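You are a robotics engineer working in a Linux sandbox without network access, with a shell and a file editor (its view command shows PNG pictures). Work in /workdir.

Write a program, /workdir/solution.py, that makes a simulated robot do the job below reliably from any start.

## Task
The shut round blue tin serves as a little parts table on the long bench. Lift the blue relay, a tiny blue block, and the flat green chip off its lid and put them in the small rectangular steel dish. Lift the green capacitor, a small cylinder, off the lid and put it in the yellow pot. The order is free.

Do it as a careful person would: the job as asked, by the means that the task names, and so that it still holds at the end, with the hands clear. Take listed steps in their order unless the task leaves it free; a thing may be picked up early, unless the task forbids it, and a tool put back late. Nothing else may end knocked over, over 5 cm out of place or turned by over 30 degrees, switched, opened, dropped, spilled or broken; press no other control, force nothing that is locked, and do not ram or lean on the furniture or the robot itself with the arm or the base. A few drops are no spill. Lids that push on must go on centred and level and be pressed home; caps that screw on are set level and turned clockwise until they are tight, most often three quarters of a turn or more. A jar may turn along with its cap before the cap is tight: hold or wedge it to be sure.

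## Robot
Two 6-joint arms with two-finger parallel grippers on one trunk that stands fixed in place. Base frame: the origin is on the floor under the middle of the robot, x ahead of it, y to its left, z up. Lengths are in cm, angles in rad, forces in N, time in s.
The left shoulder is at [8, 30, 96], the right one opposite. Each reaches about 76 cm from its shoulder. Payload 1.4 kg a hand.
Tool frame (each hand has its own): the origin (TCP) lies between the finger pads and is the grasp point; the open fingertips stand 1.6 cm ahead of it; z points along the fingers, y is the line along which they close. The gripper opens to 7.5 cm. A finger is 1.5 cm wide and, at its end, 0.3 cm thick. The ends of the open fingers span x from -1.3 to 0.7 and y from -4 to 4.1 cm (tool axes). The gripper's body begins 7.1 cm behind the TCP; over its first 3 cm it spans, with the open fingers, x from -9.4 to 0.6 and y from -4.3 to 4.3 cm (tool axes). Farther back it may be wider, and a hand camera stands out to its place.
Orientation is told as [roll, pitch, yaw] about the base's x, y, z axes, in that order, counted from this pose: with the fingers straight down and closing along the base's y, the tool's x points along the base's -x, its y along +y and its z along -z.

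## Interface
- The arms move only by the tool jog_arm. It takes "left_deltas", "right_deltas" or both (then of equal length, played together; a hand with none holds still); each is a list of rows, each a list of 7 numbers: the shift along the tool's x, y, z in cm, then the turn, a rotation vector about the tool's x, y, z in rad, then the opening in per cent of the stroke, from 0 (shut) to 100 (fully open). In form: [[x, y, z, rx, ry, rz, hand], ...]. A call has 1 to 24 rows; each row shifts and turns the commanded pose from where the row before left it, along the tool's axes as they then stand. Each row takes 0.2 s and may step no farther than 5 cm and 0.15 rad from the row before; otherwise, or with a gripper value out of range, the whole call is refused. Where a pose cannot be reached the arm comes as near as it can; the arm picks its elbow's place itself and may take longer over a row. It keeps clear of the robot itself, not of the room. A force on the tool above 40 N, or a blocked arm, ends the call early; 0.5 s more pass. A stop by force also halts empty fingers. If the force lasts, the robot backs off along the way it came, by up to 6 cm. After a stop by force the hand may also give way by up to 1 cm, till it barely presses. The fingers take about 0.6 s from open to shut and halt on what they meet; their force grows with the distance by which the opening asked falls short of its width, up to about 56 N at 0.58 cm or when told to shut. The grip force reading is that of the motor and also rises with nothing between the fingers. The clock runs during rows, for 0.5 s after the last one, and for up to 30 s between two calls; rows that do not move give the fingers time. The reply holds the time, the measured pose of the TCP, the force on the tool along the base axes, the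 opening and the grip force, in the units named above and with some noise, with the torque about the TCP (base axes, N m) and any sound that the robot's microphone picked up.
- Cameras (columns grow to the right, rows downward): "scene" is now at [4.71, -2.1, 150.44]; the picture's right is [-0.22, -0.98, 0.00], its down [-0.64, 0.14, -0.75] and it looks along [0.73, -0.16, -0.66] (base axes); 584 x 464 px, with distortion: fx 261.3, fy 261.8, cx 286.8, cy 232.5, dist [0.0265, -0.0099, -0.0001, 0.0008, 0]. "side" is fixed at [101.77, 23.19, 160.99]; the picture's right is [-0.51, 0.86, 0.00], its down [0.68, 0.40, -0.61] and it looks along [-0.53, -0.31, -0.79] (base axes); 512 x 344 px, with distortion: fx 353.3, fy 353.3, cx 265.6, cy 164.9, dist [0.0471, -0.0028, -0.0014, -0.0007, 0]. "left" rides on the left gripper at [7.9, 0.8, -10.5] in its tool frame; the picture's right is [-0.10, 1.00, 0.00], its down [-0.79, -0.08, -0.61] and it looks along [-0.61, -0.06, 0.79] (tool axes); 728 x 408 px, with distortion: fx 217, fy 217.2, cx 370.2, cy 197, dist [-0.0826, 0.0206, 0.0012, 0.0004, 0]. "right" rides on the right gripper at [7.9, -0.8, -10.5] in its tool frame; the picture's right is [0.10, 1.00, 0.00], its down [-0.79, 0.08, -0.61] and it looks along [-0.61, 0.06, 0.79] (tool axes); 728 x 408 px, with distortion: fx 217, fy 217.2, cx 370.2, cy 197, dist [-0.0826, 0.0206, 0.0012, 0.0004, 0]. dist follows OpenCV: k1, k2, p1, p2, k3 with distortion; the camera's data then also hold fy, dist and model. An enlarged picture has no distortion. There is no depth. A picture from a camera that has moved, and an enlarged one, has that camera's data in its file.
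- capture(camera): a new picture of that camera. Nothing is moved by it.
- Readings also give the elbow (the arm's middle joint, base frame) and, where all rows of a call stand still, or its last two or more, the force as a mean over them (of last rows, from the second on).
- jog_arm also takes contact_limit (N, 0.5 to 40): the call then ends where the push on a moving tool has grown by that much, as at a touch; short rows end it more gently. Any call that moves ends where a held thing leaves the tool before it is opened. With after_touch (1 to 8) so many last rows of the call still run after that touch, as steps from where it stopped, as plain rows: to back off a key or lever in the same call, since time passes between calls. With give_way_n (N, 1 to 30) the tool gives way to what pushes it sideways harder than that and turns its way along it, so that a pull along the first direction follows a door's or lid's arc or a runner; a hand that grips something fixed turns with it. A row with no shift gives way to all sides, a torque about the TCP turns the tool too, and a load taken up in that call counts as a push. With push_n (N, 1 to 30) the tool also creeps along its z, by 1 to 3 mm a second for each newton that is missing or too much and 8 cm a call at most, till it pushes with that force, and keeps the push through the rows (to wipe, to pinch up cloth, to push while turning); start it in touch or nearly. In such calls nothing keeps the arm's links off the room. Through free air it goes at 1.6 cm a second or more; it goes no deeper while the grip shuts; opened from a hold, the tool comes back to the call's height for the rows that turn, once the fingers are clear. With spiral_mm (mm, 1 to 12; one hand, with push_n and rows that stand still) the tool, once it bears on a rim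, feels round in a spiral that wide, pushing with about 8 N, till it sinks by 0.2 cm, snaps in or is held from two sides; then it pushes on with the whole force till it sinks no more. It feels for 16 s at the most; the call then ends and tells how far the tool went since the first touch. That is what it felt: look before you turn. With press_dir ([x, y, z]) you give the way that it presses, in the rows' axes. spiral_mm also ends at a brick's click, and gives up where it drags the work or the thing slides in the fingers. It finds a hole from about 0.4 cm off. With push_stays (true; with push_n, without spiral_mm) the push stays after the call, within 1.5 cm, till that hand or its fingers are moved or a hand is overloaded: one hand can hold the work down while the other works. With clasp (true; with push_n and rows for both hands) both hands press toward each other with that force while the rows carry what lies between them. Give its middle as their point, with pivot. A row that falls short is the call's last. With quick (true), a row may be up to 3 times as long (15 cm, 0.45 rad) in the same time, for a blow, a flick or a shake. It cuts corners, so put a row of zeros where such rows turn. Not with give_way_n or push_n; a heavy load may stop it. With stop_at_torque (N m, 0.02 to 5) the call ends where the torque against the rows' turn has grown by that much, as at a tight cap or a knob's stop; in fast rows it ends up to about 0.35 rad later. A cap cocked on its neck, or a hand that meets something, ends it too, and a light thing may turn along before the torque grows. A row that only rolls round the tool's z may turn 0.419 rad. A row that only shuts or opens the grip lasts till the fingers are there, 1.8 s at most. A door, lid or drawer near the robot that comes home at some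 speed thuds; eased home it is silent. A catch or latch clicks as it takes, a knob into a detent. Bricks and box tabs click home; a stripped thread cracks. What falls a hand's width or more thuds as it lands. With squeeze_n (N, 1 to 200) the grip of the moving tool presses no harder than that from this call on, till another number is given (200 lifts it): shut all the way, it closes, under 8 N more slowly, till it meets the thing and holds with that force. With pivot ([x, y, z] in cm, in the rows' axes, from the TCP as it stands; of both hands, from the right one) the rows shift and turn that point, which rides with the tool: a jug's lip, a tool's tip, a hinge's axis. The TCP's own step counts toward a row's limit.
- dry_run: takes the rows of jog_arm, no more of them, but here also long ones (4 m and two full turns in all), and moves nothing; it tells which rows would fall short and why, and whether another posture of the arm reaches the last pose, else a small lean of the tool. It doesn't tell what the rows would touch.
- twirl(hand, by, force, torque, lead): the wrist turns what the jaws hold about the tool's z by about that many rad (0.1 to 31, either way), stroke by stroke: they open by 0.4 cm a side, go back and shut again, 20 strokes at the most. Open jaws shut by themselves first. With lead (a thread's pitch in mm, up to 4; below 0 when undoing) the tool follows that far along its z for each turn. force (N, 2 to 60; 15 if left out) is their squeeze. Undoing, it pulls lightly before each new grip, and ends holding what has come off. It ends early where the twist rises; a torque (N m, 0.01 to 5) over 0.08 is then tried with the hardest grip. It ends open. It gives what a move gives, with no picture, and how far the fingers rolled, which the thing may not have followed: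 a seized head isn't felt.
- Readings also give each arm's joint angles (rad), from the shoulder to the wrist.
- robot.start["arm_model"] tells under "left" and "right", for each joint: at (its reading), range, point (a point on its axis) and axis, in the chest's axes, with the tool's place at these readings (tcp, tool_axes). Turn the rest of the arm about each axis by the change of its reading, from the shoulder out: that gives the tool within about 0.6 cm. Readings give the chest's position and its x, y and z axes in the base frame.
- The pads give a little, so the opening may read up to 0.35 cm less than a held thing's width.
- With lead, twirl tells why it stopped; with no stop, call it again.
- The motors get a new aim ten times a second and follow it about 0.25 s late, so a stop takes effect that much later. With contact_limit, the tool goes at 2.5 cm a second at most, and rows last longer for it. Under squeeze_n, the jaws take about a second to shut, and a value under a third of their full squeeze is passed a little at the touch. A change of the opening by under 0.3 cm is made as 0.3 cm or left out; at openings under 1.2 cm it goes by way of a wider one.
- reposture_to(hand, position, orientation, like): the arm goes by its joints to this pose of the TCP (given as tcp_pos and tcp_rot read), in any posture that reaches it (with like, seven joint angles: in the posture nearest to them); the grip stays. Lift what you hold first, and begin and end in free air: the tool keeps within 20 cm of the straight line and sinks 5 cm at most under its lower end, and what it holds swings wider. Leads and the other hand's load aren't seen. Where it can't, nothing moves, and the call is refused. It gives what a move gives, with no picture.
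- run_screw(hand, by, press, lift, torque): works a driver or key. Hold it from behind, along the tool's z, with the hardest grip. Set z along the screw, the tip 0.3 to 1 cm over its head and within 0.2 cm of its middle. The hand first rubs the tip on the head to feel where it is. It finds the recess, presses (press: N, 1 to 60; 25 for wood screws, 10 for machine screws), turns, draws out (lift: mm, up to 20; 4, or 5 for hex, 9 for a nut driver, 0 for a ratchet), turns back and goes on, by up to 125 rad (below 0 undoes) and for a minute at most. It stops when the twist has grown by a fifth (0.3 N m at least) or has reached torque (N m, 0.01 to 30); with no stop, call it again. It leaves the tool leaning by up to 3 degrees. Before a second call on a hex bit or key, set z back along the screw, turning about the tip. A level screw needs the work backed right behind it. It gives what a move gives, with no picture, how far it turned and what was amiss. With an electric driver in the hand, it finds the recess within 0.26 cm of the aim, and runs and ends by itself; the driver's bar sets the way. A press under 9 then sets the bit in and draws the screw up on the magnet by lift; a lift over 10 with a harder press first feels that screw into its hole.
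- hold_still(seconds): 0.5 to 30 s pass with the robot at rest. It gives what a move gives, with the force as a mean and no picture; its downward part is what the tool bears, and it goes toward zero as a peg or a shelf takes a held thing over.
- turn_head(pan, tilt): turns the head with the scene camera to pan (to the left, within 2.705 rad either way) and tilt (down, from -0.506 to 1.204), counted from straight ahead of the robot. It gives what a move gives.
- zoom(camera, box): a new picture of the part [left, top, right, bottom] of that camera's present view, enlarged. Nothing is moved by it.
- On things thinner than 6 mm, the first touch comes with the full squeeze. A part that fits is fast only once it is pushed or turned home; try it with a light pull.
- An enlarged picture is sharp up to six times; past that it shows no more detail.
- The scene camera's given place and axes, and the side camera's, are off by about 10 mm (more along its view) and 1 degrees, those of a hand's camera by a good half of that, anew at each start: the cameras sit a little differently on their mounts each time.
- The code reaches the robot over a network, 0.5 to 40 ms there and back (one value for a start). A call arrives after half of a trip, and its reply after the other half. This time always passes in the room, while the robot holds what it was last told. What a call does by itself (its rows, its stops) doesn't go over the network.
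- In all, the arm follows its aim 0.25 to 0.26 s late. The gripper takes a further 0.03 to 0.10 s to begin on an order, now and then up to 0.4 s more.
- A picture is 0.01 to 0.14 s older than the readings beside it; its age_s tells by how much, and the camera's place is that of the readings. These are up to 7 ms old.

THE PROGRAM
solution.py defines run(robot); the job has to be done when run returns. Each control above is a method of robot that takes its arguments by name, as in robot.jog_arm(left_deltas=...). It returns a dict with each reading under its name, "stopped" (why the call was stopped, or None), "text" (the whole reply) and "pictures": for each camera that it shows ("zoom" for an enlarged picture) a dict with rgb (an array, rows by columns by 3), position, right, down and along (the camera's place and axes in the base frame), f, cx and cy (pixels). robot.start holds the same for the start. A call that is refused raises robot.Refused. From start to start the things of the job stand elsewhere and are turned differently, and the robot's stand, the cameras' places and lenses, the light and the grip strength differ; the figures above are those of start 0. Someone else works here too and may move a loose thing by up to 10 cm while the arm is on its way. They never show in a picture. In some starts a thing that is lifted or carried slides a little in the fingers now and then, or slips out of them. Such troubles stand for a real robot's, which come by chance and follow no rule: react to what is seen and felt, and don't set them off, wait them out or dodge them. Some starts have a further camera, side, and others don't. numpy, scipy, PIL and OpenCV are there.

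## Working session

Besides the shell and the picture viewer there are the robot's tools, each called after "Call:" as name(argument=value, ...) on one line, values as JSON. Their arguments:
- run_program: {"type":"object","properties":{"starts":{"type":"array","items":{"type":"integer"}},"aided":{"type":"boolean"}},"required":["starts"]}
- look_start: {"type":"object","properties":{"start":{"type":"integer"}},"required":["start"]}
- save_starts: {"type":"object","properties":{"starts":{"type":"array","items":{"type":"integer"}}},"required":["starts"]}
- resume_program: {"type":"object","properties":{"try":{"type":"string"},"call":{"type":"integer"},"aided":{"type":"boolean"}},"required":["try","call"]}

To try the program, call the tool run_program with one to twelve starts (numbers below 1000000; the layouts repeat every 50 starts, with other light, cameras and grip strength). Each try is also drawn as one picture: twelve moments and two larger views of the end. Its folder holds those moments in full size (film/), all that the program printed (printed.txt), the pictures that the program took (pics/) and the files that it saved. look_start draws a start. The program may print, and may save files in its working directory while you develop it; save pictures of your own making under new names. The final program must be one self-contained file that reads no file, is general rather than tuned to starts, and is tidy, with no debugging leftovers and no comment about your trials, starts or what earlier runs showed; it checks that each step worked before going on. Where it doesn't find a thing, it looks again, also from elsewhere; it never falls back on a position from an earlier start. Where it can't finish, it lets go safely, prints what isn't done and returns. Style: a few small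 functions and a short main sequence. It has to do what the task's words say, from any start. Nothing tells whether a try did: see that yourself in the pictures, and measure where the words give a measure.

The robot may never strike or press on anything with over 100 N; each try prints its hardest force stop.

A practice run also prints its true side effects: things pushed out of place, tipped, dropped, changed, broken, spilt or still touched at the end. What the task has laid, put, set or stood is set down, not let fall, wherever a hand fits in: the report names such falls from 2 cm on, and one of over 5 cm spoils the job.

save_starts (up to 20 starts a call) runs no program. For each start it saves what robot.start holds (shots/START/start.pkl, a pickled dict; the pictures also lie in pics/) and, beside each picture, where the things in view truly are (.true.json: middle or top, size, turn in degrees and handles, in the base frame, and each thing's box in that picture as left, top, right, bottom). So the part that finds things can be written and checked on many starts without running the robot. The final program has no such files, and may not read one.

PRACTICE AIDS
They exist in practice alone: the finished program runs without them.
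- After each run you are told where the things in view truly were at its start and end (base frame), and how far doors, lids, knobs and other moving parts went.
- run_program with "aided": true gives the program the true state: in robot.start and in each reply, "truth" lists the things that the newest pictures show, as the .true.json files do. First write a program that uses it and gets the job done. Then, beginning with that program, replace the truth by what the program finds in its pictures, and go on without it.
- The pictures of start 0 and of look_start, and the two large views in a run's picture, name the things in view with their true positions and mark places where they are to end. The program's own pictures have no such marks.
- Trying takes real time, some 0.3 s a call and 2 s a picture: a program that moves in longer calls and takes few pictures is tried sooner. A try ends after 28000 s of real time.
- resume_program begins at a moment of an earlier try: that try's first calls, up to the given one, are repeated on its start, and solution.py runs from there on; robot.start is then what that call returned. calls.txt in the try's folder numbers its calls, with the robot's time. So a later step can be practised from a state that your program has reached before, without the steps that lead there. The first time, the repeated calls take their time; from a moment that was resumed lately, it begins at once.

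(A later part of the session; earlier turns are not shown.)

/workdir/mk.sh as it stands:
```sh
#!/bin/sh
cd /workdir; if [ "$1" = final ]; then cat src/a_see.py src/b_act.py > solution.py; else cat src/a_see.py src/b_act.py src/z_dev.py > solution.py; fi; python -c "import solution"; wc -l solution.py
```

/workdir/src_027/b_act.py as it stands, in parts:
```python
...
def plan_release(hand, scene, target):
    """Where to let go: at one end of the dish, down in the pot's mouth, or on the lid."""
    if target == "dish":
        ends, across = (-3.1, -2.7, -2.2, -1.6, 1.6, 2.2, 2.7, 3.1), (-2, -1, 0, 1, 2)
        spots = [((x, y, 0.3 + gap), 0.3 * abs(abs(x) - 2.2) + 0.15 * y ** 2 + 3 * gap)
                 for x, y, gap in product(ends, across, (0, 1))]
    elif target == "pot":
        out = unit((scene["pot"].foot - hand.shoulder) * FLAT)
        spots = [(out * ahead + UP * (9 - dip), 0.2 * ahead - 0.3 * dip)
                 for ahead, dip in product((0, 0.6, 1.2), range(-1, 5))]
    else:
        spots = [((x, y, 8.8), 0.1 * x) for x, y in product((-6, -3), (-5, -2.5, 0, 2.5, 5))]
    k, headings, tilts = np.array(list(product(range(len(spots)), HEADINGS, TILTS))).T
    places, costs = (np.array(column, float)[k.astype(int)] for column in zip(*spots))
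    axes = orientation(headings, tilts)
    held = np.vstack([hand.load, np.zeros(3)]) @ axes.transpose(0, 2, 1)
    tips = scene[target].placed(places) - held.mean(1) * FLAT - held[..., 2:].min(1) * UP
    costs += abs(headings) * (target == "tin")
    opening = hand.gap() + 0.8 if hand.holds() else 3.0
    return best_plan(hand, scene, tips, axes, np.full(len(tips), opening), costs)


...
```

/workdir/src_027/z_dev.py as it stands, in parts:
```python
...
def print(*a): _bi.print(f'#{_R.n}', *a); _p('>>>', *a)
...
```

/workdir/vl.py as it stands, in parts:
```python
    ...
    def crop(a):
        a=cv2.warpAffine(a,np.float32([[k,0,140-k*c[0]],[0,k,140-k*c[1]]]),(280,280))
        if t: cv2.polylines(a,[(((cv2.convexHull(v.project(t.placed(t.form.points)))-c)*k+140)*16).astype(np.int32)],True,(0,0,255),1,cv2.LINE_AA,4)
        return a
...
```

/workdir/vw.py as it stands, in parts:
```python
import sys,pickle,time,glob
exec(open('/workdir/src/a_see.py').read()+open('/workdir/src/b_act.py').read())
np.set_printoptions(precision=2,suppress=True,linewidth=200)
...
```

View /workdir/runs/028_start41/film.png

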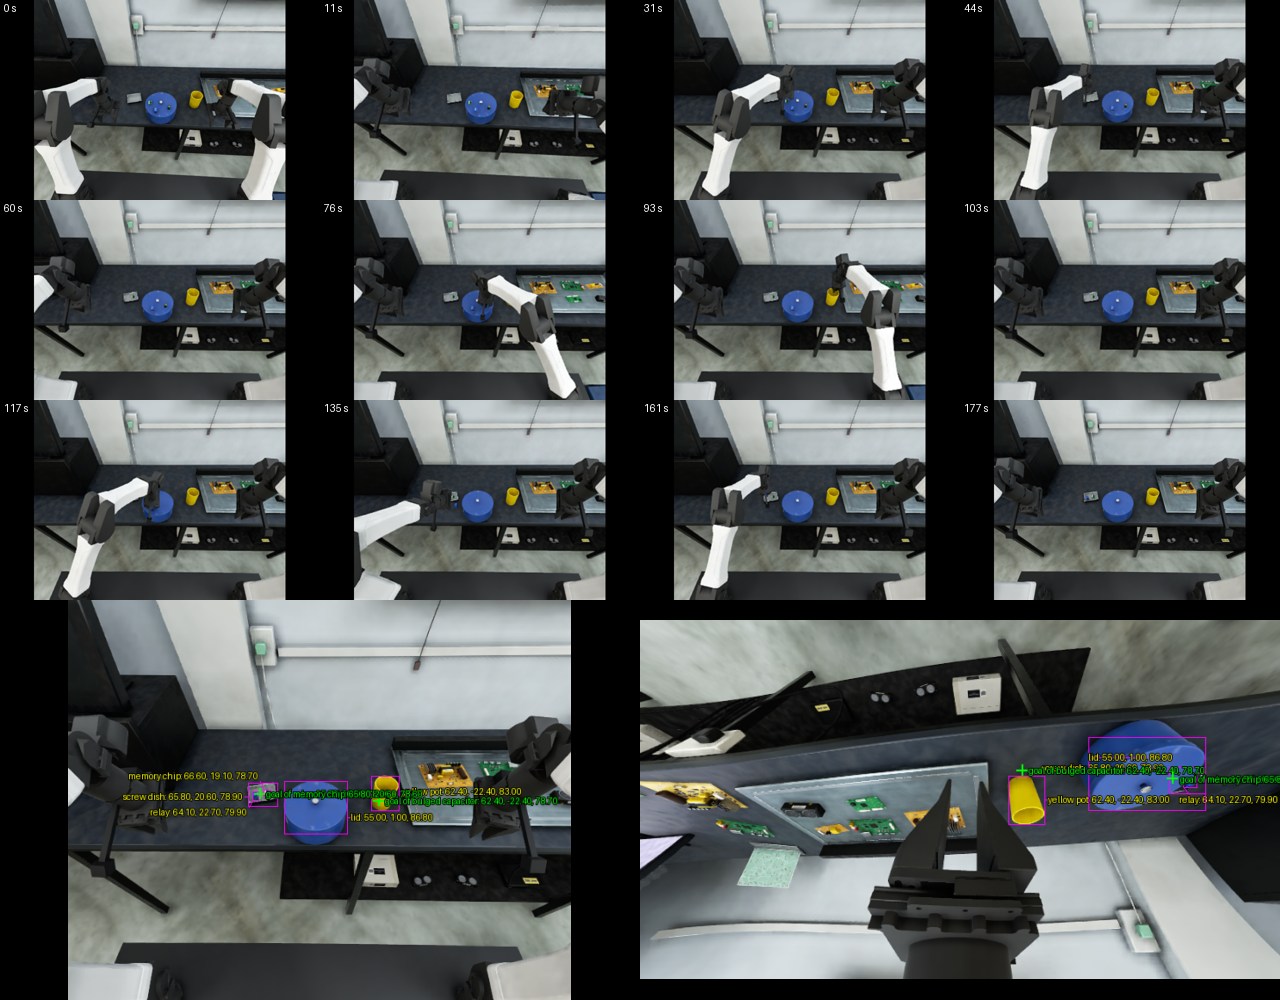

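```bash
cd /workdir && ls runs/028_start41 runs/028_start41/film; ls runs/028_start41/pics | grep png | tr '\n' ' '; echo; cut -c1-140 runs/028_start41/calls.txt | sed -n 75,183p
```

```text
runs/028_start41:
calls.txt
film
film.png
pics
printed.txt
solution.py

runs/028_start41/film:
00_0s.png
01_11s.png
02_31s.png
03_44s.png
04_60s.png
05_76s.png
06_93s.png
07_103s.png
08_117s.png
09_135s.png
10_161s.png
11_177s.png
000_left.png 000_right.png 000_scene.png 000_side.png 002_zoom.png 004_zoom.png 007_zoom.png 011_zoom.png 013_zoom.png 015_zoom.png 019_zoom.png 020_zoom.png 021_zoom.png 022_zoom.png 023_zoom.png 024_zoom.png 025_zoom.png 026_zoom.png 029_zoom.png 030_zoom.png 031_zoom.png 032_zoom.png 034_zoom.png 035_zoom.png 036_zoom.png 037_zoom.png 046_zoom.png 047_zoom.png 051_zoom.png 052_zoom.png 055_zoom.png 056_zoom.png 071_zoom.png 072_zoom.png 073_zoom.png 074_zoom.png 075_zoom.png 076_zoom.png 077_zoom.png 080_zoom.png 081_zoom.png 082_zoom.png 084_zoom.png 085_zoom.png 086_zoom.png 098_zoom.png 099_zoom.png 103_zoom.png 104_zoom.png 106_zoom.png 107_zoom.png 109_zoom.png 110_zoom.png 121_zoom.png 122_zoom.png 123_zoom.png 124_zoom.png 125_zoom.png 126_zoom.png 127_zoom.png 130_zoom.png 131_zoom.png 133_zoom.png 134_zoom.png 143_zoom.png 144_zoom.png 150_zoom.png 151_zoom.png 152_zoom.png 153_zoom.png 154_zoom.png 155_zoom.png 156_zoom.png 159_zoom.png 160_zoom.png 161_zoom.png 163_zoom.png 164_zoom.png 165_zoom.png 176_zoom.png 180_zoom.png 181_zoom.png 182_zoom.png 184_zoom.png 185_zoom.png 186_zoom.png 201_zoom.png 202_zoom.png 203_zoom.png 204_zoom.png 205_zoom.png 206_zoom.png 207_zoom.png 
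75 72.1 s zoom
76 72.3 s zoom
77 73.3 s jog_arm
78 74.8 s jog_arm
79 76.1 s jog_arm
80 77.0 s jog_arm
81 78.0 s jog_arm
82 78.9 s jog_arm
83 79.8 s jog_arm
84 80.8 s jog_arm
85 81.5 s jog_arm
86 81.5 s zoom
87 81.7 s zoom
88 83.9 s jog_arm
89 87.6 s jog_arm
90 87.6 s zoom
91 87.7 s zoom
92 89.7 s jog_arm
93 89.8 s zoom
94 89.8 s zoom
95 91.0 s jog_arm
96 91.1 s zoom
97 91.1 s zoom
98 92.8 s jog_arm
99 94.7 s jog_arm
100 96.0 s jog_arm
101 96.9 s jog_arm
102 97.9 s jog_arm
103 102.4 s jog_arm
104 103.4 s turn_head
105 103.5 s zoom
106 103.5 s zoom
107 103.6 s zoom
108 103.8 s zoom
109 103.9 s zoom
110 104.1 s zoom
111 104.4 s zoom
112 110.1 s jog_arm
113 110.1 s zoom
114 110.2 s zoom
115 111.8 s jog_arm
116 111.8 s zoom
117 111.9 s zoom
118 113.0 s jog_arm
119 114.3 s jog_arm
120 115.6 s jog_arm
121 117.0 s jog_arm
122 117.9 s jog_arm
123 118.8 s jog_arm
124 119.6 s jog_arm
125 119.6 s zoom
126 119.7 s zoom
127 122.0 s jog_arm
128 124.7 s jog_arm
129 128.8 s jog_arm
130 129.8 s turn_head
131 129.8 s zoom
132 129.9 s zoom
133 130.0 s zoom
134 130.1 s zoom
135 130.2 s zoom
136 130.4 s zoom
137 130.6 s zoom
138 134.9 s jog_arm
139 134.9 s zoom
140 135.1 s zoom
141 135.4 s zoom
142 138.6 s jog_arm
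143 138.6 s zoom
144 138.7 s zoom
145 139.1 s zoom
146 140.1 s jog_arm
147 141.4 s jog_arm
148 142.7 s jog_arm
149 144.1 s jog_arm
150 145.4 s jog_arm
151 146.3 s jog_arm
152 147.2 s jog_arm
153 148.2 s jog_arm
154 148.9 s jog_arm
155 148.9 s zoom
156 151.7 s jog_arm
157 155.3 s jog_arm
158 155.4 s zoom
159 155.4 s zoom
160 155.7 s zoom
161 158.9 s jog_arm
162 158.9 s zoom
163 159.0 s zoom
164 159.2 s zoom
165 161.0 s jog_arm
166 162.3 s jog_arm
167 163.7 s jog_arm
168 165.0 s jog_arm
169 165.9 s jog_arm
170 166.9 s jog_arm
171 167.8 s jog_arm
172 168.5 s jog_arm
173 169.5 s jog_arm
174 174.8 s jog_arm
175 175.5 s jog_arm
176 176.6 s turn_head
177 176.6 s zoom
178 176.7 s zoom
179 176.7 s zoom
180 176.9 s zoom
181 177.0 s zoom
182 177.1 s zoom
183 177.3 s zoom
```

```bash
cd /workdir && python - <<'E'
from PIL import Image, ImageDraw
import os
os.makedirs('v',exist_ok=True)
ns=[144,151,155,160,164,176,185,203,206]
W=400;im=Image.new('RGB',(W*3,W*3))
for i,n in enumerate(ns):
    p=Image.open(f'runs/028_start41/pics/{n:03d}_zoom.png').convert('RGB');p.thumbnail((W,W));ImageDraw.Draw(p).text((4,4),str(n),fill='red');im.paste(p,(i%3*W,i//3*W))
im.save('v/slip41.png')
E
```

```text
(no output)
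```

View /workdir/v/slip41.png

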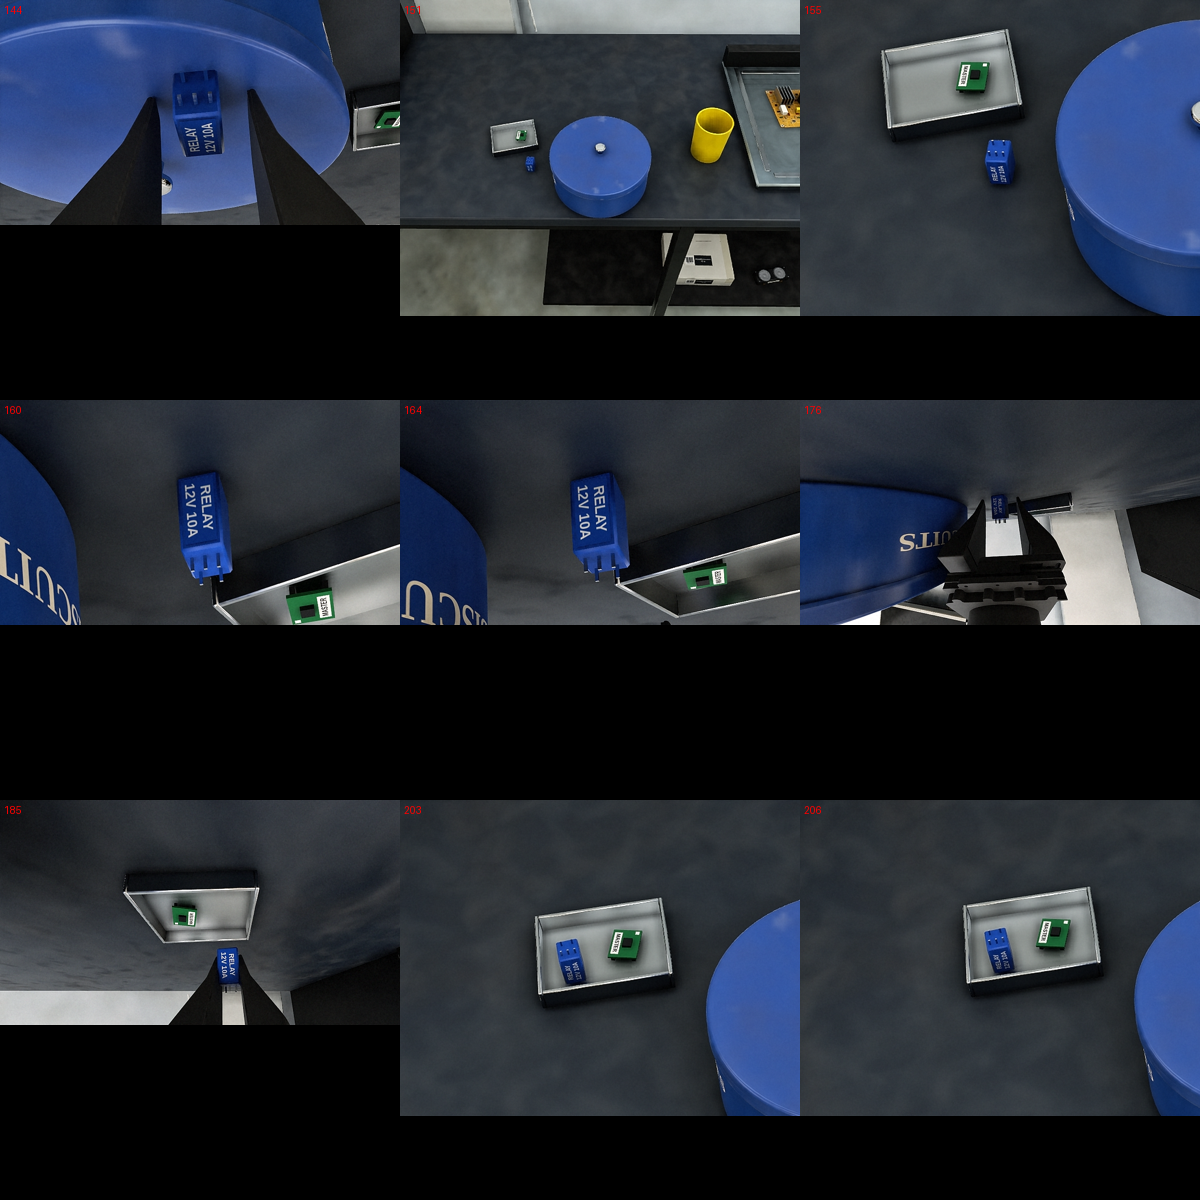

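```bash
cd /workdir && python - <<'E'
from PIL import Image, ImageDraw
import glob
W,H=300,238;im=Image.new('RGB',(W*5,H*4))
for i,s in enumerate(range(40,50)):
    fs=sorted(glob.glob(f'runs/028_start{s}/pics/*_zoom.png'))
    last=[f for f in fs][-8:]
    # the final head pictures: find the wide one and the dish close-up
    import json
    idx=max(k for k,f in enumerate(fs) if k+1<len(fs) and int(fs[k].split('/')[-1][:3])-int(fs[k-1].split('/')[-1][:3])>3)
    for j,k in enumerate((idx+1,idx+2)):
        p=Image.open(fs[k]).convert('RGB');p.thumbnail((W,H));ImageDraw.Draw(p).text((4,4),str(s),fill='red');im.paste(p,(i%5*W,(i//5*2+j)*H))
im.save('v/ends.png')
E
cat runs/028_start47/printed.txt; awk '{printf "%s%s ", $1, ($4=="zoom"?"z":($4=="jog_arm"?"j":"H"))}' runs/028_start47/calls.txt
```

```text
All three parts are in place.
1j 2z 3j 4z 5j 6z 7j 8j 9z 10j 11z 12j 13z 14j 15H 16z 17z 18z 19z 20z 21z 22z 23z 24z 25j 26z 27z 28z 29z 30j 31z 32z 33z 34z 35j 36j 37j 38j 39j 40j 41j 42j 43z 44z 45j 46j 47z 48z 49j 50z 51z 52j 53j 54j 55j 56j 57j 58j 59H 60z 61z 62z 63z 64z 65z 66z 67z 68j 69z 70z 71z 72j 73z 74z 75z 76j 77j 78j 79j 80j 81j 82j 83j 84j 85z 86j 87j 88z 89z 90j 91z 92z 93j 94z 95z 96j 97z 98z 99j 100j 101j 102j 103j 104j 105j 106j 107j 108j 109j 110j 111j 112j 113H 114z 115z 116z 117z 118z 119z 120z 121z 122j 123z 124z 125j 126z 127z 128j 129j 130j 131j 132j 133j 134j 135j 136z 137z 138j 139z 140z 141j 142z 143z 144j 145j 146j 147j 148j 149j 150j 151j 152j 153z 154z 155j 156j 157z 158z 159z 160j 161z 162z 163z 164j 165z 166z 167z 168j 169z 170z 171z 172j 173z 174z 175z 176j 177z 178z 179z 180j 181z 182z 183z 184j 185j 186j 187j 188j 189j 190j 191j 192j 193j 194H 195z 196z 197z 198z 199z 200z 201z 202z 
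```

View /workdir/v/ends.png

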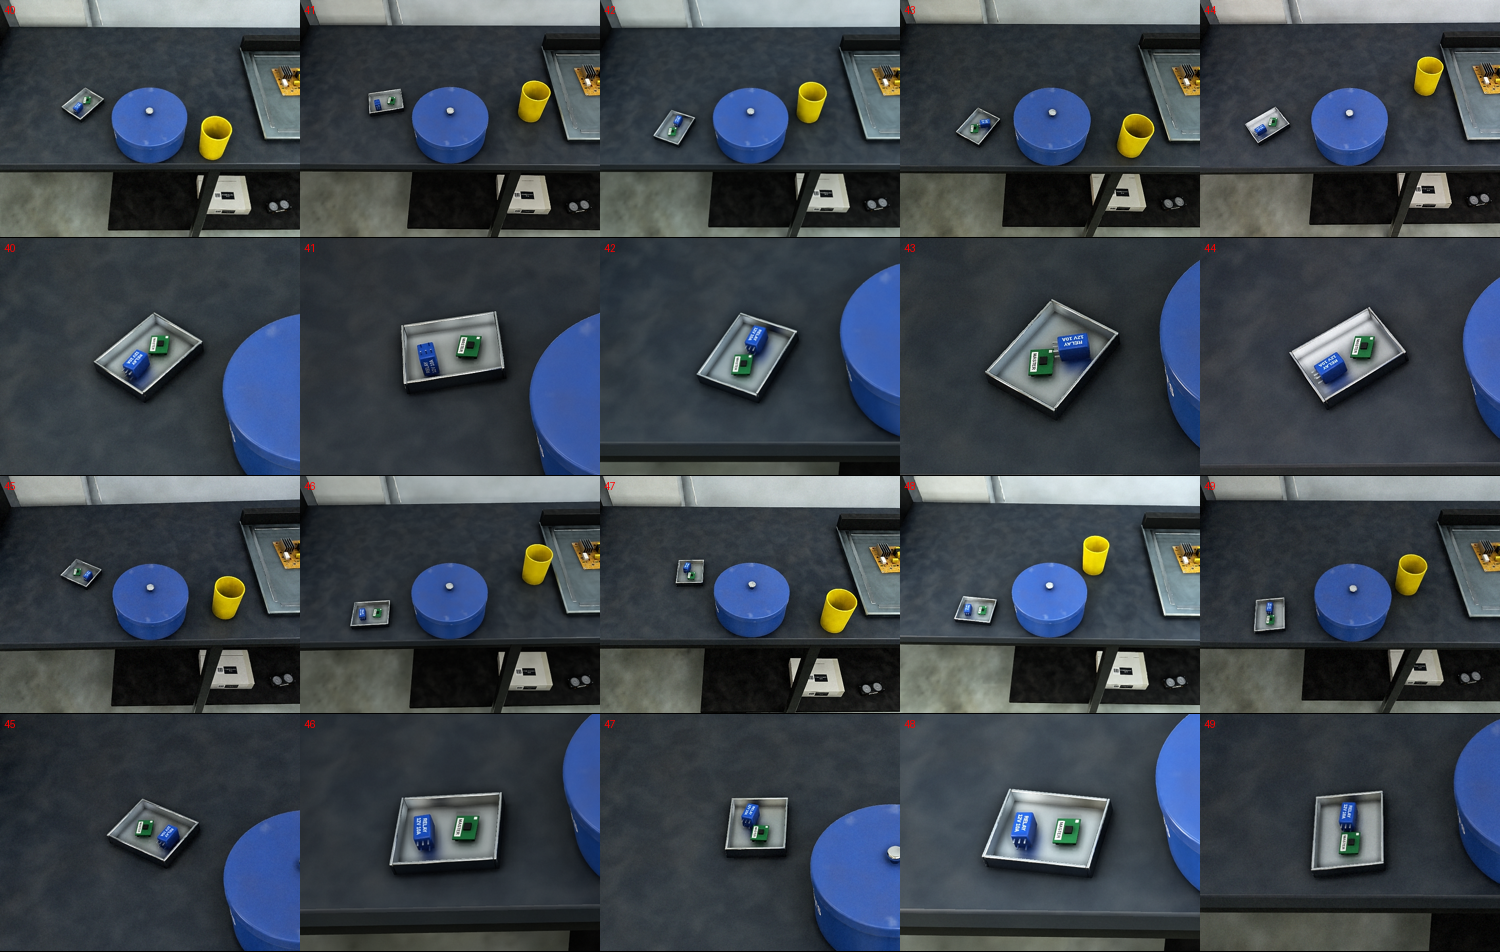

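View /workdir/runs/028_start47/film.png

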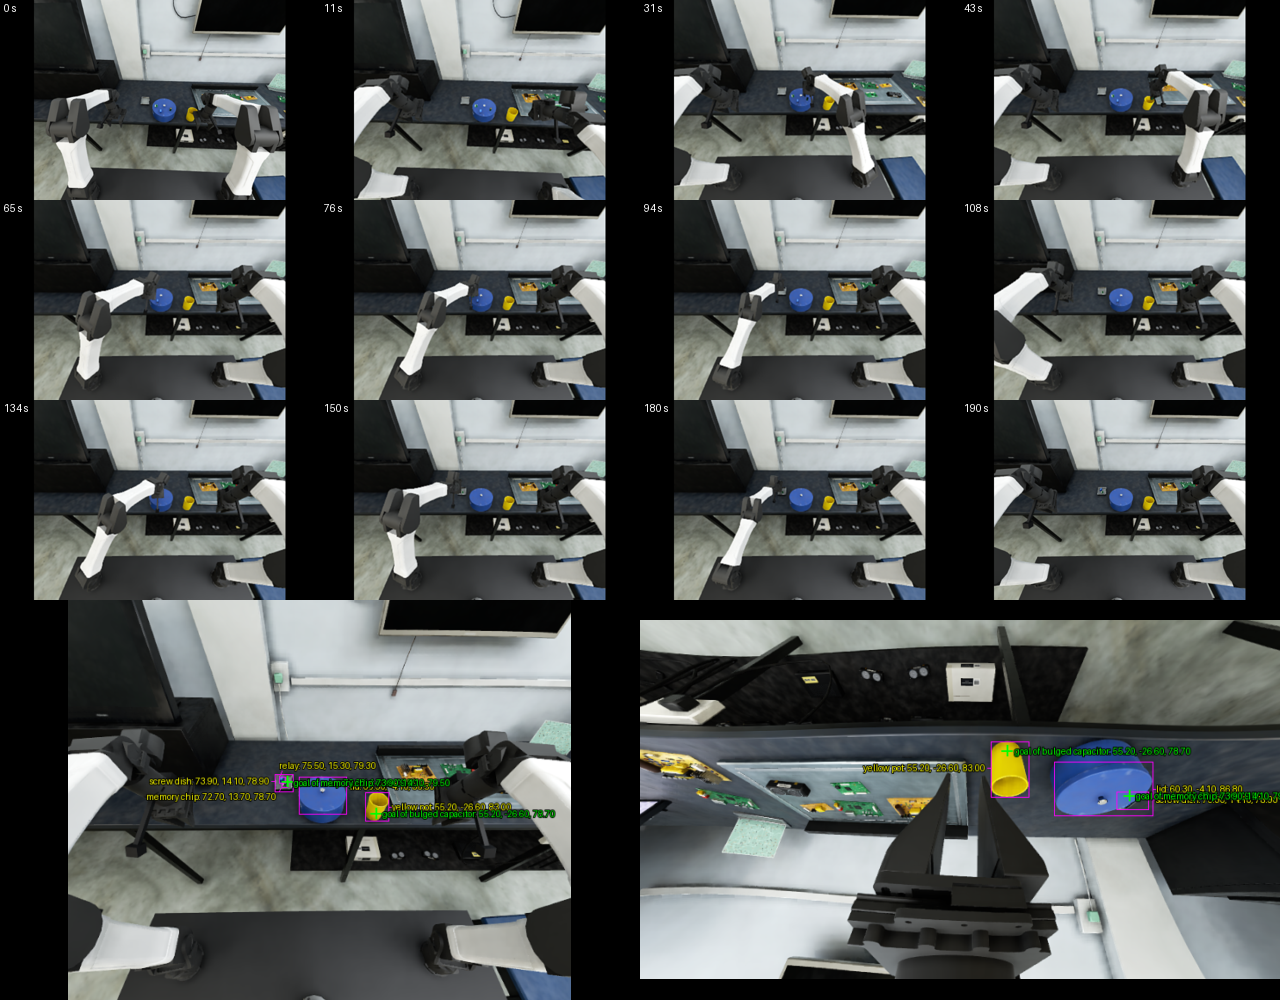

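```bash
cd /workdir && ./mk.sh
```

```text
884 solution.py
```

Call:
run_program(starts=[47,97,147,197,247,297,43,183], aided=true)

```text
start 47: the program ran to its end; ended at 181 s after 194 calls; force stops 0; side effects: none; picture: runs/029_start47/film.png
truly, at the start (base frame, cm): bulged capacitor middle [55.9, -8.9, 88.2], turned 180.0 degrees; yellow pot middle [55.2, -26.6, 83.0], turned -79.0 degrees; relay middle [53.7, -1.0, 87.8], turned -180.0 degrees; screw dish middle [73.7, 14.1, 78.9], turned 1.0 degrees; memory chip middle [60.0, 2.8, 87.3], turned -180.0 degrees; lid middle [60.0, -4.0, 86.8], turned -180.0 degrees; biscuit tin middle [60.0, -4.0, 82.2], turned -180.0 degrees
truly, at the end (base frame, cm): bulged capacitor middle [55.9, -25.1, 79.2], turned 85.0 degrees; yellow pot middle [55.2, -26.6, 83.0], turned -79.0 degrees; relay middle [75.6, 14.2, 79.3], turned 166.0 degrees; screw dish middle [73.7, 14.2, 78.9], turned 1.0 degrees; memory chip middle [72.3, 14.1, 78.7], turned 176.0 degrees; lid middle [60.2, -4.1, 86.8], turned -180.0 degrees
#194 All three parts are in place.
#194 cpu 23 s

start 97: the program ran to its end; ended at 165 s after 173 calls; force stops 0; side effects: none; picture: runs/029_start97/film.png
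truly, at the start (base frame, cm): bulged capacitor middle [55.9, -8.9, 88.2], turned 180.0 degrees; yellow pot middle [55.2, -26.6, 83.0], turned -79.0 degrees; relay middle [53.7, -1.0, 87.8], turned -180.0 degrees; screw dish middle [73.7, 14.1, 78.9], turned 1.0 degrees; memory chip middle [60.0, 2.8, 87.3], turned -180.0 degrees; lid middle [60.0, -4.0, 86.8], turned -180.0 degrees; biscuit tin middle [60.0, -4.0, 82.2], turned -180.0 degrees
truly, at the end (base frame, cm): bulged capacitor middle [54.5, -26.7, 79.2], turned -28.0 degrees; yellow pot middle [55.2, -26.5, 83.0], turned -79.0 degrees; relay middle [70.6, 14.6, 79.7], turned 170.0 degrees; screw dish middle [73.9, 14.1, 78.9], turned 1.0 degrees; memory chip middle [73.3, 13.9, 78.7], turned 175.0 degrees; lid middle [60.1, -4.0, 86.8], turned -180.0 degrees
#173 All three parts are in place.
#173 cpu 22 s

start 147: the program ran to its end; ended at 168 s after 179 calls; force stops 0; side effects: none; picture: runs/029_start147/film.png
truly, at the start (base frame, cm): bulged capacitor middle [55.9, -8.9, 88.2], turned 180.0 degrees; yellow pot middle [55.2, -26.6, 83.0], turned -79.0 degrees; relay middle [53.7, -1.0, 87.8], turned -180.0 degrees; screw dish middle [73.7, 14.1, 78.9], turned 1.0 degrees; memory chip middle [60.0, 2.8, 87.3], turned -180.0 degrees; lid middle [60.0, -4.0, 86.8], turned -180.0 degrees; biscuit tin middle [60.0, -4.0, 82.2], turned -180.0 degrees
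truly, at the end (base frame, cm): bulged capacitor middle [54.5, -27.4, 79.2], turned -95.0 degrees; yellow pot middle [55.2, -26.7, 83.0], turned -79.0 degrees; relay middle [71.2, 15.0, 79.7], turned 166.0 degrees; screw dish middle [73.9, 14.0, 78.9], turned 1.0 degrees; memory chip middle [73.8, 14.1, 78.7], turned 175.0 degrees; lid middle [60.2, -4.1, 86.8], turned 180.0 degrees
#179 All three parts are in place.
#179 cpu 23 s

start 197: the program ran to its end; ended at 181 s after 194 calls; force stops 0; side effects: none; picture: runs/029_start197/film.png
truly, at the start (base frame, cm): bulged capacitor middle [55.9, -8.9, 88.2], turned 180.0 degrees; yellow pot middle [55.2, -26.6, 83.0], turned -79.0 degrees; relay middle [53.7, -1.0, 87.8], turned -180.0 degrees; screw dish middle [73.7, 14.1, 78.9], turned 1.0 degrees; memory chip middle [60.0, 2.8, 87.3], turned -180.0 degrees; lid middle [60.0, -4.0, 86.8], turned -180.0 degrees; biscuit tin middle [60.0, -4.0, 82.2], turned -180.0 degrees
truly, at the end (base frame, cm): bulged capacitor middle [54.1, -27.3, 79.2], turned 135.0 degrees; yellow pot middle [55.1, -26.5, 83.0], turned -79.0 degrees; relay middle [71.0, 15.1, 79.7], turned 169.0 degrees; screw dish middle [73.9, 14.0, 78.9], turned 1.0 degrees; memory chip middle [73.3, 14.1, 78.7], turned 172.0 degrees; lid middle [60.2, -4.0, 86.8], turned -180.0 degrees
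#161 Trouble: the left hand doesn't settle over the dish
#194 All three parts are in place.
#194 cpu 27 s

start 247: the program ran to its end; ended at 169 s after 171 calls; force stops 0; side effects: none; picture: runs/029_start247/film.png
truly, at the start (base frame, cm): bulged capacitor middle [55.9, -8.9, 88.2], turned 180.0 degrees; yellow pot middle [55.2, -26.6, 83.0], turned -79.0 degrees; relay middle [53.7, -1.0, 87.8], turned -180.0 degrees; screw dish middle [73.7, 14.1, 78.9], turned 1.0 degrees; memory chip middle [60.0, 2.8, 87.3], turned -180.0 degrees; lid middle [60.0, -4.0, 86.8], turned -180.0 degrees; biscuit tin middle [60.0, -4.0, 82.2], turned -180.0 degrees
truly, at the end (base frame, cm): bulged capacitor middle [55.6, -27.0, 79.8], turned 151.0 degrees; yellow pot middle [55.2, -26.6, 83.0], turned -79.0 degrees; relay middle [70.8, 14.1, 79.7], turned -176.0 degrees; screw dish middle [73.9, 14.1, 78.9], turned 1.0 degrees; memory chip middle [73.3, 13.9, 78.7], turned 177.0 degrees; lid middle [60.1, -4.0, 86.8], turned 180.0 degrees
#171 All three parts are in place.
#171 cpu 22 s

start 297: the program ran to its end; ended at 176 s after 173 calls; force stops 0; side effects: none; picture: runs/029_start297/film.png
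truly, at the start (base frame, cm): bulged capacitor middle [55.9, -8.9, 88.2], turned 180.0 degrees; yellow pot middle [55.2, -26.6, 83.0], turned -79.0 degrees; relay middle [53.7, -1.0, 87.8], turned -180.0 degrees; screw dish middle [73.7, 14.1, 78.9], turned 1.0 degrees; memory chip middle [60.0, 2.8, 87.3], turned -180.0 degrees; lid middle [60.0, -4.0, 86.8], turned -180.0 degrees; biscuit tin middle [60.0, -4.0, 82.2], turned -180.0 degrees
truly, at the end (base frame, cm): bulged capacitor middle [53.5, -27.0, 79.2], turned -169.0 degrees; yellow pot middle [54.8, -26.7, 83.0], turned -79.0 degrees; relay middle [72.0, 13.8, 80.2], turned 177.0 degrees; screw dish middle [73.8, 14.1, 78.9], turned 1.0 degrees; memory chip middle [73.0, 14.0, 78.7], turned 176.0 degrees; lid middle [60.0, -4.0, 86.8], turned 180.0 degrees
#173 Not done: chip
#173 cpu 21 s

start 43: the program ran to its end; ended at 151 s after 155 calls; force stops 0; side effects: none; picture: runs/029_start43/film.png
truly, at the start (base frame, cm): bulged capacitor middle [45.9, -8.9, 88.2], turned 180.0 degrees; yellow pot middle [46.2, -25.3, 83.0], turned 69.0 degrees; relay middle [43.7, -1.0, 87.8], turned -180.0 degrees; screw dish middle [51.7, 16.5, 78.9], turned -30.0 degrees; memory chip middle [50.0, 2.8, 87.3], turned -180.0 degrees; lid middle [50.0, -4.0, 86.8], turned -180.0 degrees; biscuit tin middle [50.0, -4.0, 82.2], turned -180.0 degrees; power board middle [69.0, -53.0, 81.3], turned -87.0 degrees
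truly, at the end (base frame, cm): bulged capacitor middle [47.0, -24.4, 79.2], turned -167.0 degrees; yellow pot middle [45.9, -25.3, 83.0], turned 68.0 degrees; relay middle [53.2, 15.1, 79.3], turned 145.0 degrees; screw dish middle [51.8, 16.5, 78.9], turned -31.0 degrees; memory chip middle [51.2, 17.9, 78.7], turned 173.0 degrees; lid middle [50.0, -4.0, 86.8], turned 180.0 degrees; biscuit tin middle [50.0, -4.0, 82.2], turned 180.0 degrees
#155 All three parts are in place.
#155 cpu 20 s

start 183: the program ran to its end; ended at 163 s after 174 calls; force stops 0; side effects: none; picture: runs/029_start183/film.png
truly, at the start (base frame, cm): bulged capacitor middle [55.9, -8.9, 88.2], turned 180.0 degrees; yellow pot middle [55.9, -29.4, 83.0], turned -155.0 degrees; relay middle [53.7, -1.0, 87.8], turned -180.0 degrees; screw dish middle [72.5, 15.7, 78.9], turned 124.0 degrees; memory chip middle [60.0, 2.8, 87.3], turned -180.0 degrees; lid middle [60.0, -4.0, 86.8], turned -180.0 degrees; biscuit tin middle [60.0, -4.0, 82.2], turned -180.0 degrees
truly, at the end (base frame, cm): bulged capacitor middle [56.8, -29.8, 79.2], turned -66.0 degrees; yellow pot middle [55.8, -29.4, 83.0], turned -155.0 degrees; relay middle [73.2, 14.3, 79.3], turned 160.0 degrees; screw dish middle [72.6, 15.7, 78.9], turned 124.0 degrees; memory chip middle [71.7, 17.0, 78.7], turned 150.0 degrees; lid middle [60.3, -4.1, 86.8], turned -179.0 degrees
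#174 All three parts are in place.
#174 cpu 23 s
```

```bash
cd /workdir && for s in 197 297; do echo "== $s"; sed -n '/home_in left dish/,$p' runs/029_start$s/log.txt | grep -v "TRUTH\|level\|seek cap\|seek pot" | cut -c1-150 | head -75; done
```

```text
== 197
 home_in left dish
      plan [73.98 16.22 78.51] head 0 tilt 50 open 2.9 room 1.01 slack 2.7 (0.4s)
      seek dish #90:0.96 foot [74.69 16.5  77.73] dz -0.20 yaw 5 h 1.8
      plan [73.49 16.38 78.22] head 0 tilt 50 open 2.9 room 1.01 slack 3.1 (0.4s)
      seek dish #93:0.99 foot [75.24 15.82 77.75] dz -0.18 yaw 5 h 1.8 MOVED 0.9
      plan [74.04 15.71 78.25] head 0 tilt 50 open 2.9 room 1.01 slack 2.4 (0.4s)
      lower #101: 4.73/0.73 3.78/0.98 2.40/0.80 1.43/1.03 0.16/0.96 0.17/1.47 0.15/1.95 0.22/0.57 end [ 0.14 -0.1   0.22] Fmax 1.8
   #102 grip 2.91 -> gap 2.90 force 0.0 tip moved [-0.1   0.05 -0.13]
#104 MAP
      seek dish #108:0.98 foot [75.47 16.26 77.97] dz 0.05 yaw 3 h 1.8
      seek chip #110:0.90 foot [73.98 16.34 78.29] dz 0.36 yaw -1 h 0.9
      seek relay #111:0.95 foot [55.75  0.64 86.56] dz -0.03 yaw 4 h 1.95
      tin [62.11 -2.26 77.92]
 home_in left relay
      plan [55.54  0.63 86.56] head 4 tilt 38 open 3.5 room 1.00 slack 4.8 (0.1s)
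      seek relay #115:0.91 foot [56.05  0.53 86.57] dz -0.05 yaw 4 h 1.95
      plan [55.84  0.51 86.57] head 4 tilt 38 open 3.5 room 1.00 slack 5.0 (0.1s)
      seek relay #118:0.88 foot [56.02  0.48 86.58] dz -0.04 yaw 5 h 1.95
      plan [55.82  0.47 86.58] head 5 tilt 38 open 3.5 room 1.00 slack 4.8 (0.1s)
   #119 grip 3.55 -> gap 3.50 force 0.2 tip moved [-0.01  0.    0.  ]
      lower #126: 2.82/0.66 1.97/1.01 0.61/0.85 0.28/1.02 0.24/1.48 0.20/1.94 0.27/0.57 end [-0.1   0.21  0.27] Fmax 5.8
      seek relay #128:0.79 foot [56.14  0.42 86.55] dz -0.07 yaw 4 h 1.95
   #129 grip 0.00 -> gap 1.58 force 10.3 tip moved [-0.11 -0.05  0.  ]
 home_in left dish
      plan [72.6  16.1  79.74] head 10 tilt 54 open 2.4 room 0.56 slack 4.1 (0.7s)
      seek dish #132:0.96 foot [74.83 16.51 77.7 ] dz -0.22 yaw 4 h 1.8
      seek chip #133:0.98 foot [73.63 16.63 77.9 ] dz -0.03 yaw 0 h 0.9
      plan [76.77 17.72 78.47] head -10 tilt 54 open 2.4 room 0.37 slack 1.9 (0.4s)
      seek dish #136:0.99 foot [75.37 15.86 77.83] dz -0.09 yaw 4 h 1.8 MOVED 0.9
      seek chip #137:0.99 foot [74.1  15.82 78.08] dz 0.15 yaw 0 h 0.9 MOVED 0.9
      plan [72.92 16.73 79.6 ] head -10 tilt 54 open 2.4 room 0.62 slack 5.4 (0.8s)
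      seek dish #140:0.97 foot [74.7  16.66 77.7 ] dz -0.23 yaw 4 h 1.8 MOVED 1.0
      seek chip #141:0.99 foot [73.71 16.59 77.91] dz -0.01 yaw 0 h 0.9 MOVED 0.9
      plan [72.33 16.53 79.47] head -10 tilt 54 open 2.4 room 0.66 slack 5.4 (0.7s)
      seek dish #144:0.99 foot [74.76 16.79 77.71] dz -0.21 yaw 4 h 1.8
      seek chip #145:0.99 foot [73.55 16.8  77.95] dz 0.03 yaw 0 h 0.9
      plan [76.18 16.95 78.49] head -10 tilt 54 open 2.4 room 0.25 slack 1.8 (0.4s)
      seek dish #148:0.99 foot [75.03 16.84 77.85] dz -0.08 yaw 5 h 1.8
      seek chip #149:0.99 foot [73.73 16.86 78.1 ] dz 0.18 yaw 0 h 0.9
      plan [76.37 18.   78.62] head -10 tilt 54 open 2.4 room 0.27 slack 1.9 (0.4s)
      seek dish #152:0.99 foot [75.01 16.94 77.74] dz -0.18 yaw 4 h 1.8
      seek chip #153:0.99 foot [73.74 16.94 77.98] dz 0.05 yaw 0 h 0.9
      plan [72.57 17.81 79.51] head -10 tilt 54 open 2.4 room 0.63 slack 5.5 (0.7s)
      seek dish #156:0.98 foot [74.49 16.93 77.62] dz -0.30 yaw 4 h 1.8
      seek chip #157:0.98 foot [73.32 16.91 77.85] dz -0.08 yaw 0 h 0.9
      plan [76.44 18.13 78.4 ] head -10 tilt 54 open 2.4 room 0.29 slack 1.9 (0.4s)
      seek dish #160:0.99 foot [74.89 17.02 77.75] dz -0.18 yaw 5 h 1.8
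      seek chip #161:0.99 foot [73.63 17.   77.95] dz 0.03 yaw 1 h 0.9
>>> Trouble: the left hand doesn't settle over the dish
 home_in left dish
      plan [76.31 17.19 78.52] head -10 tilt 54 open 2.4 room 0.30 slack 1.8 (0.4s)
      seek dish #164:0.99 foot [74.97 16.64 77.78] dz -0.15 yaw 4 h 1.8
      seek chip #165:0.99 foot [73.71 16.67 77.98] dz 0.05 yaw -0 h 0.9
      plan [72.11 16.48 79.55] head -10 tilt 54 open 2.4 room 0.67 slack 5.5 (0.6s)
      seek dish #168:0.99 foot [74.69 16.81 77.74] dz -0.18 yaw 4 h 1.8
      seek chip #169:0.99 foot [73.49 16.81 77.96] dz 0.04 yaw 0 h 0.9
      plan [72.25 17.68 79.52] head -10 tilt 54 open 2.4 room 0.65 slack 5.6 (0.6s)
      lower #178: 4.49/0.95 3.27/0.93 1.92/0.78 0.86/0.92 0.23/0.95 -0.21/1.01 -0.20/1.53 -0.18/2.05 -0.05/0.63 end [ 0.28 -0.15 -0.05] Fmax 3.6
   #179 grip 2.38 -> gap 2.38 force 0.1 tip moved [-0.41  0.13 -0.54]
#181 MAP
      seek dish #185:0.98 foot [75.46 16.26 77.99] dz 0.05 yaw 3 h 1.8 MOVED 1.0
      seek chip #187:0.32 #188:0.33 NOT FOUND
      seek relay #189:0.63 #190:0.63 #191:0.13 #192:0.64 #193:0.15 foot [73.48 17.44 77.96] dz 0.02 yaw -2 h 1.95 MOVED 2.0
      tin [62.22 -2.32 77.94]
>>> All three parts are in place.
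>>> cpu 27 s
== 297
 home_in left dish
      plan [72.58 13.   79.03] head 0 tilt 50 open 2.9 room 0.97 slack 2.0 (0.4s)
      seek dish #90:0.96 foot [72.96 13.96 78.26] dz -0.22 yaw 6 h 1.8 MOVED 1.4
      plan [71.6  13.81 78.81] head 0 tilt 50 open 2.9 room 0.81 slack 3.2 (0.4s)
      seek dish #93:0.99 foot [73.47 13.22 78.32] dz -0.16 yaw 6 h 1.8 MOVED 0.9
      plan [72.11 13.06 78.87] head 0 tilt 50 open 2.9 room 0.81 slack 2.5 (0.4s)
      seek dish #96:0.99 foot [73.49 12.88 78.31] dz -0.17 yaw 6 h 1.8
      plan [72.13 12.73 78.86] head 0 tilt 50 open 2.9 room 0.81 slack 2.3 (0.4s)
      lower #104: 4.59/0.61 3.46/0.68 2.40/0.82 1.66/1.28 0.12/0.94 0.09/1.41 0.09/1.91 0.20/0.61 end [ 0.04 -0.    0.2 ] Fmax 3.8
   #105 grip 2.93 -> gap 2.93 force 0.0 tip moved [-0.01  0.02 -0.02]
#107 MAP
      seek dish #111:0.99 foot [74.23 13.04 78.33] dz -0.15 yaw 2 h 1.8
      seek chip #113:0.67 #114:0.65 foot [73.19 13.02 78.48] dz -0.01 yaw -3 h 0.9 MOVED 1.2
      seek relay #115:0.97 foot [54.27 -1.95 87.16] dz 0.01 yaw 3 h 1.95
      tin [60.62 -5.07 78.49]
 home_in left relay
      plan [54.07 -1.96 87.16] head 3 tilt 38 open 3.5 room 1.00 slack 4.9 (0.1s)
      seek relay #119:0.87 foot [54.39 -2.51 87.16] dz -0.01 yaw 3 h 1.95
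      plan [54.18 -2.52 87.16] head 3 tilt 38 open 3.5 room 1.00 slack 5.2 (0.1s)
      seek relay #122:0.89 foot [54.41 -2.55 87.16] dz -0.01 yaw 4 h 1.95
      plan [54.21 -2.56 87.16] head 4 tilt 38 open 3.5 room 1.00 slack 4.9 (0.1s)
   #123 grip 3.55 -> gap 3.52 force 0.1 tip moved [ 0.    0.01 -0.03]
      lower #130: 3.05/0.70 2.13/0.98 0.56/0.61 0.25/0.80 0.17/1.22 0.15/1.70 0.23/0.58 end [-0.01 -0.11  0.23] Fmax 6.4
      seek relay #132:0.80 foot [54.5  -2.52 87.13] dz -0.05 yaw 4 h 1.95
   #133 grip 0.00 -> gap 1.58 force 8.3 tip moved [-0.1   0.07 -0.  ]
 home_in left dish
      plan [72.13 12.99 80.17] head 0 tilt 54 open 2.4 room 0.77 slack 4.3 (0.7s)
      seek dish #136:0.99 foot [73.22 13.97 78.23] dz -0.26 yaw 6 h 1.8 MOVED 1.4
      seek chip #137:0.98 foot [72.27 13.86 78.46] dz -0.02 yaw 0 h 0.9 MOVED 1.3
      plan [71.14 13.76 80.06] head 0 tilt 54 open 2.4 room 0.70 slack 5.1 (0.8s)
      seek dish #140:0.99 foot [73.56 13.11 78.43] dz -0.06 yaw 6 h 1.8 MOVED 0.9
      seek chip #141:0.98 foot [72.46 13.   78.72] dz 0.24 yaw 0 h 0.9 MOVED 0.9
      plan [71.47 12.9  80.26] head 0 tilt 54 open 2.4 room 0.64 slack 4.5 (0.7s)
      seek dish #144:0.98 foot [73.51 12.72 78.47] dz -0.01 yaw 6 h 1.8
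      seek chip #145:0.98 foot [72.45 12.62 78.75] dz 0.26 yaw 0 h 0.9
      plan [71.42 12.53 80.31] head 0 tilt 54 open 2.4 room 0.66 slack 4.4 (0.7s)
      lower #154: 3.70/0.36 3.29/1.15 1.34/-0.30 0.89/0.39 0.21/0.21 0.19/0.69 0.04/1.04 -0.11/1.39 -0.03/0.58 end [ 0.47 -0.2  -0.03] Fmax 2.5
   #155 grip 2.36 -> gap 2.38 force 0.1 tip moved [-0.3   0.16 -0.4 ]
#157 MAP
      seek dish #161:0.99 foot [74.1  13.02 78.48] dz -0.00 yaw 2 h 1.8
      seek chip #163:0.00 NOT FOUND
      seek relay #164:0.91 foot [73.73 12.99 78.49] dz 0.01 yaw -2 h 1.95 MOVED 3.0
      seek chip #168:0.04 NOT FOUND
      seek chip #172:0.00 NOT FOUND
      tin [60.63 -5.07 78.48]
>>> Not done: chip
>>> cpu 21 s
```

```bash
cd /workdir && python - <<'E'
from PIL import Image, ImageDraw
import glob
W,H=420,334;im=Image.new('RGB',(W*3,H*2))
for i,s in enumerate((47,97,147,197,247,297)):
    fs=sorted(glob.glob(f'runs/029_start{s}/pics/*_zoom.png'))
    num=lambda f:int(f.split('/')[-1][:3])
    idx=max(k for k,f in enumerate(fs) if k+1<len(fs) and num(fs[k])-num(fs[k-1])>3)
    if s==297: 
        print([num(f) for f in fs[-30:]])
    p=Image.open(fs[idx+2]).convert('RGB');w,h=p.size;p=p.crop((w//4,h//4,3*w//4,3*h//4)).resize((W,H));ImageDraw.Draw(p).text((4,4),str(s),fill='red');im.paste(p,(i%3*W,i//3*H))
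im.save('v/ends.png')
E
```

```text
[129, 130, 131, 132, 135, 136, 138, 139, 149, 150, 154, 155, 156, 158, 159, 160, 162, 163, 164, 181, 182, 183, 184, 185, 186, 187, 189, 190, 194, 195]Traceback (most recent call last):
  File "<stdin>", line 10, in <module>
IndexError: list index out of range
```

View /workdir/v/ends.png

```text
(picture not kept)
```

```bash
cd /workdir && sed -n 1,30p t17.py | cut -c1-200; python - <<'E'
s=open('src/b_act.py').read()
old=s[s.index('    if target == "dish":\n        ends'):s.index('    else:\n        spots = [((x, y, 8.8)')]
print(old)
E
```

```text
exec(open('vw.py').read().split("if __name__")[0])
from multiprocessing import Pool
class R: start=pickle.load(open(sorted(glob.glob('shots/*/start.pkl'))[0],'rb'))
H=[Hand(R,s) for s in('left','right')]
for h in H:
    p=h.parked(); h.reply=dict(h.reply); h.pose=(lambda p=p:p)
OFF={'relay':(-6.3,3),'chip':(0,6.8),'capacitor':(-4.1,-4.9)}
def job(seed):
    rg=np.random.default_rng(seed); tin=np.array([rg.choice([50,55,55]),rg.choice([1,-4]),78.])
    sc={'tin':Thing(FORMS['tin'][0],tin,0.)}
    sc['dish']=Thing(FORMS['dish'][0],tin+(rg.uniform(-5,13),rg.uniform(18,24),0),rg.uniform(0,3))
    while True:
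        sc['pot']=Thing(FORMS['pot'][0],tin+(rg.uniform(-5,19),rg.uniform(-26,-10),0),0.)
        if sc['tin'].beside(sc['pot'].foot)>4.5: break
    name=list(OFF)[seed%3]
    while True:
        d=rg.uniform(-10,10,2); 
        if not 3<norm(d)<10: continue
        t=Thing(FORMS[name][0],ground(sc,tin+(*(OFF[name]+d),0)),rg.uniform(-0.3,0.3))
        if norm((t.foot-tin)*FLAT)<9.5 and t.beside(tin)>1.25: break
    sc[name]=t
    P=[plan_grasp(h,sc,name) for h in H]; ok=[p is not None and plan_release(h,sc,GOALS[name]) is not None for p,h in zip(P,H)]
    return name,any(P),any(ok),(t.foot-tin)[:2],tin[:2],t.beside(tin)-1.2
with Pool(2) as P: res=P.map(job,range(int(sys.argv[1])))
for n in OFF:
    T=[r for r in res if r[0]==n]; print(n,len(T),'no plan',sum(not r[1] for r in T),'no direct',sum(not r[2] for r in T),*[f'{r[3].round(1)}@{r[4]}g{r[5]:.1f}' for r in T if not r[1]][:12])
    if target == "dish":
        ends, across = (-3.1, -2.7, -2.2, -1.6, 1.6, 2.2, 2.7, 3.1), (-2, -1, 0, 1, 2)
        spots = [((x, y, 0.3 + gap), 0.3 * abs(abs(x) - 2.2) + 0.15 * y ** 2 + 3 * gap)
                 for x, y, gap in product(ends, across, (0, 1))]
    elif target == "pot":
        out = unit((scene["pot"].foot - hand.shoulder) * FLAT)
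        spots = [(out * ahead + UP * (9 - dip), 0.2 * ahead - 0.3 * dip)
                 for ahead, dip in product((0, 0.6, 1.2), range(-1, 5))]
```

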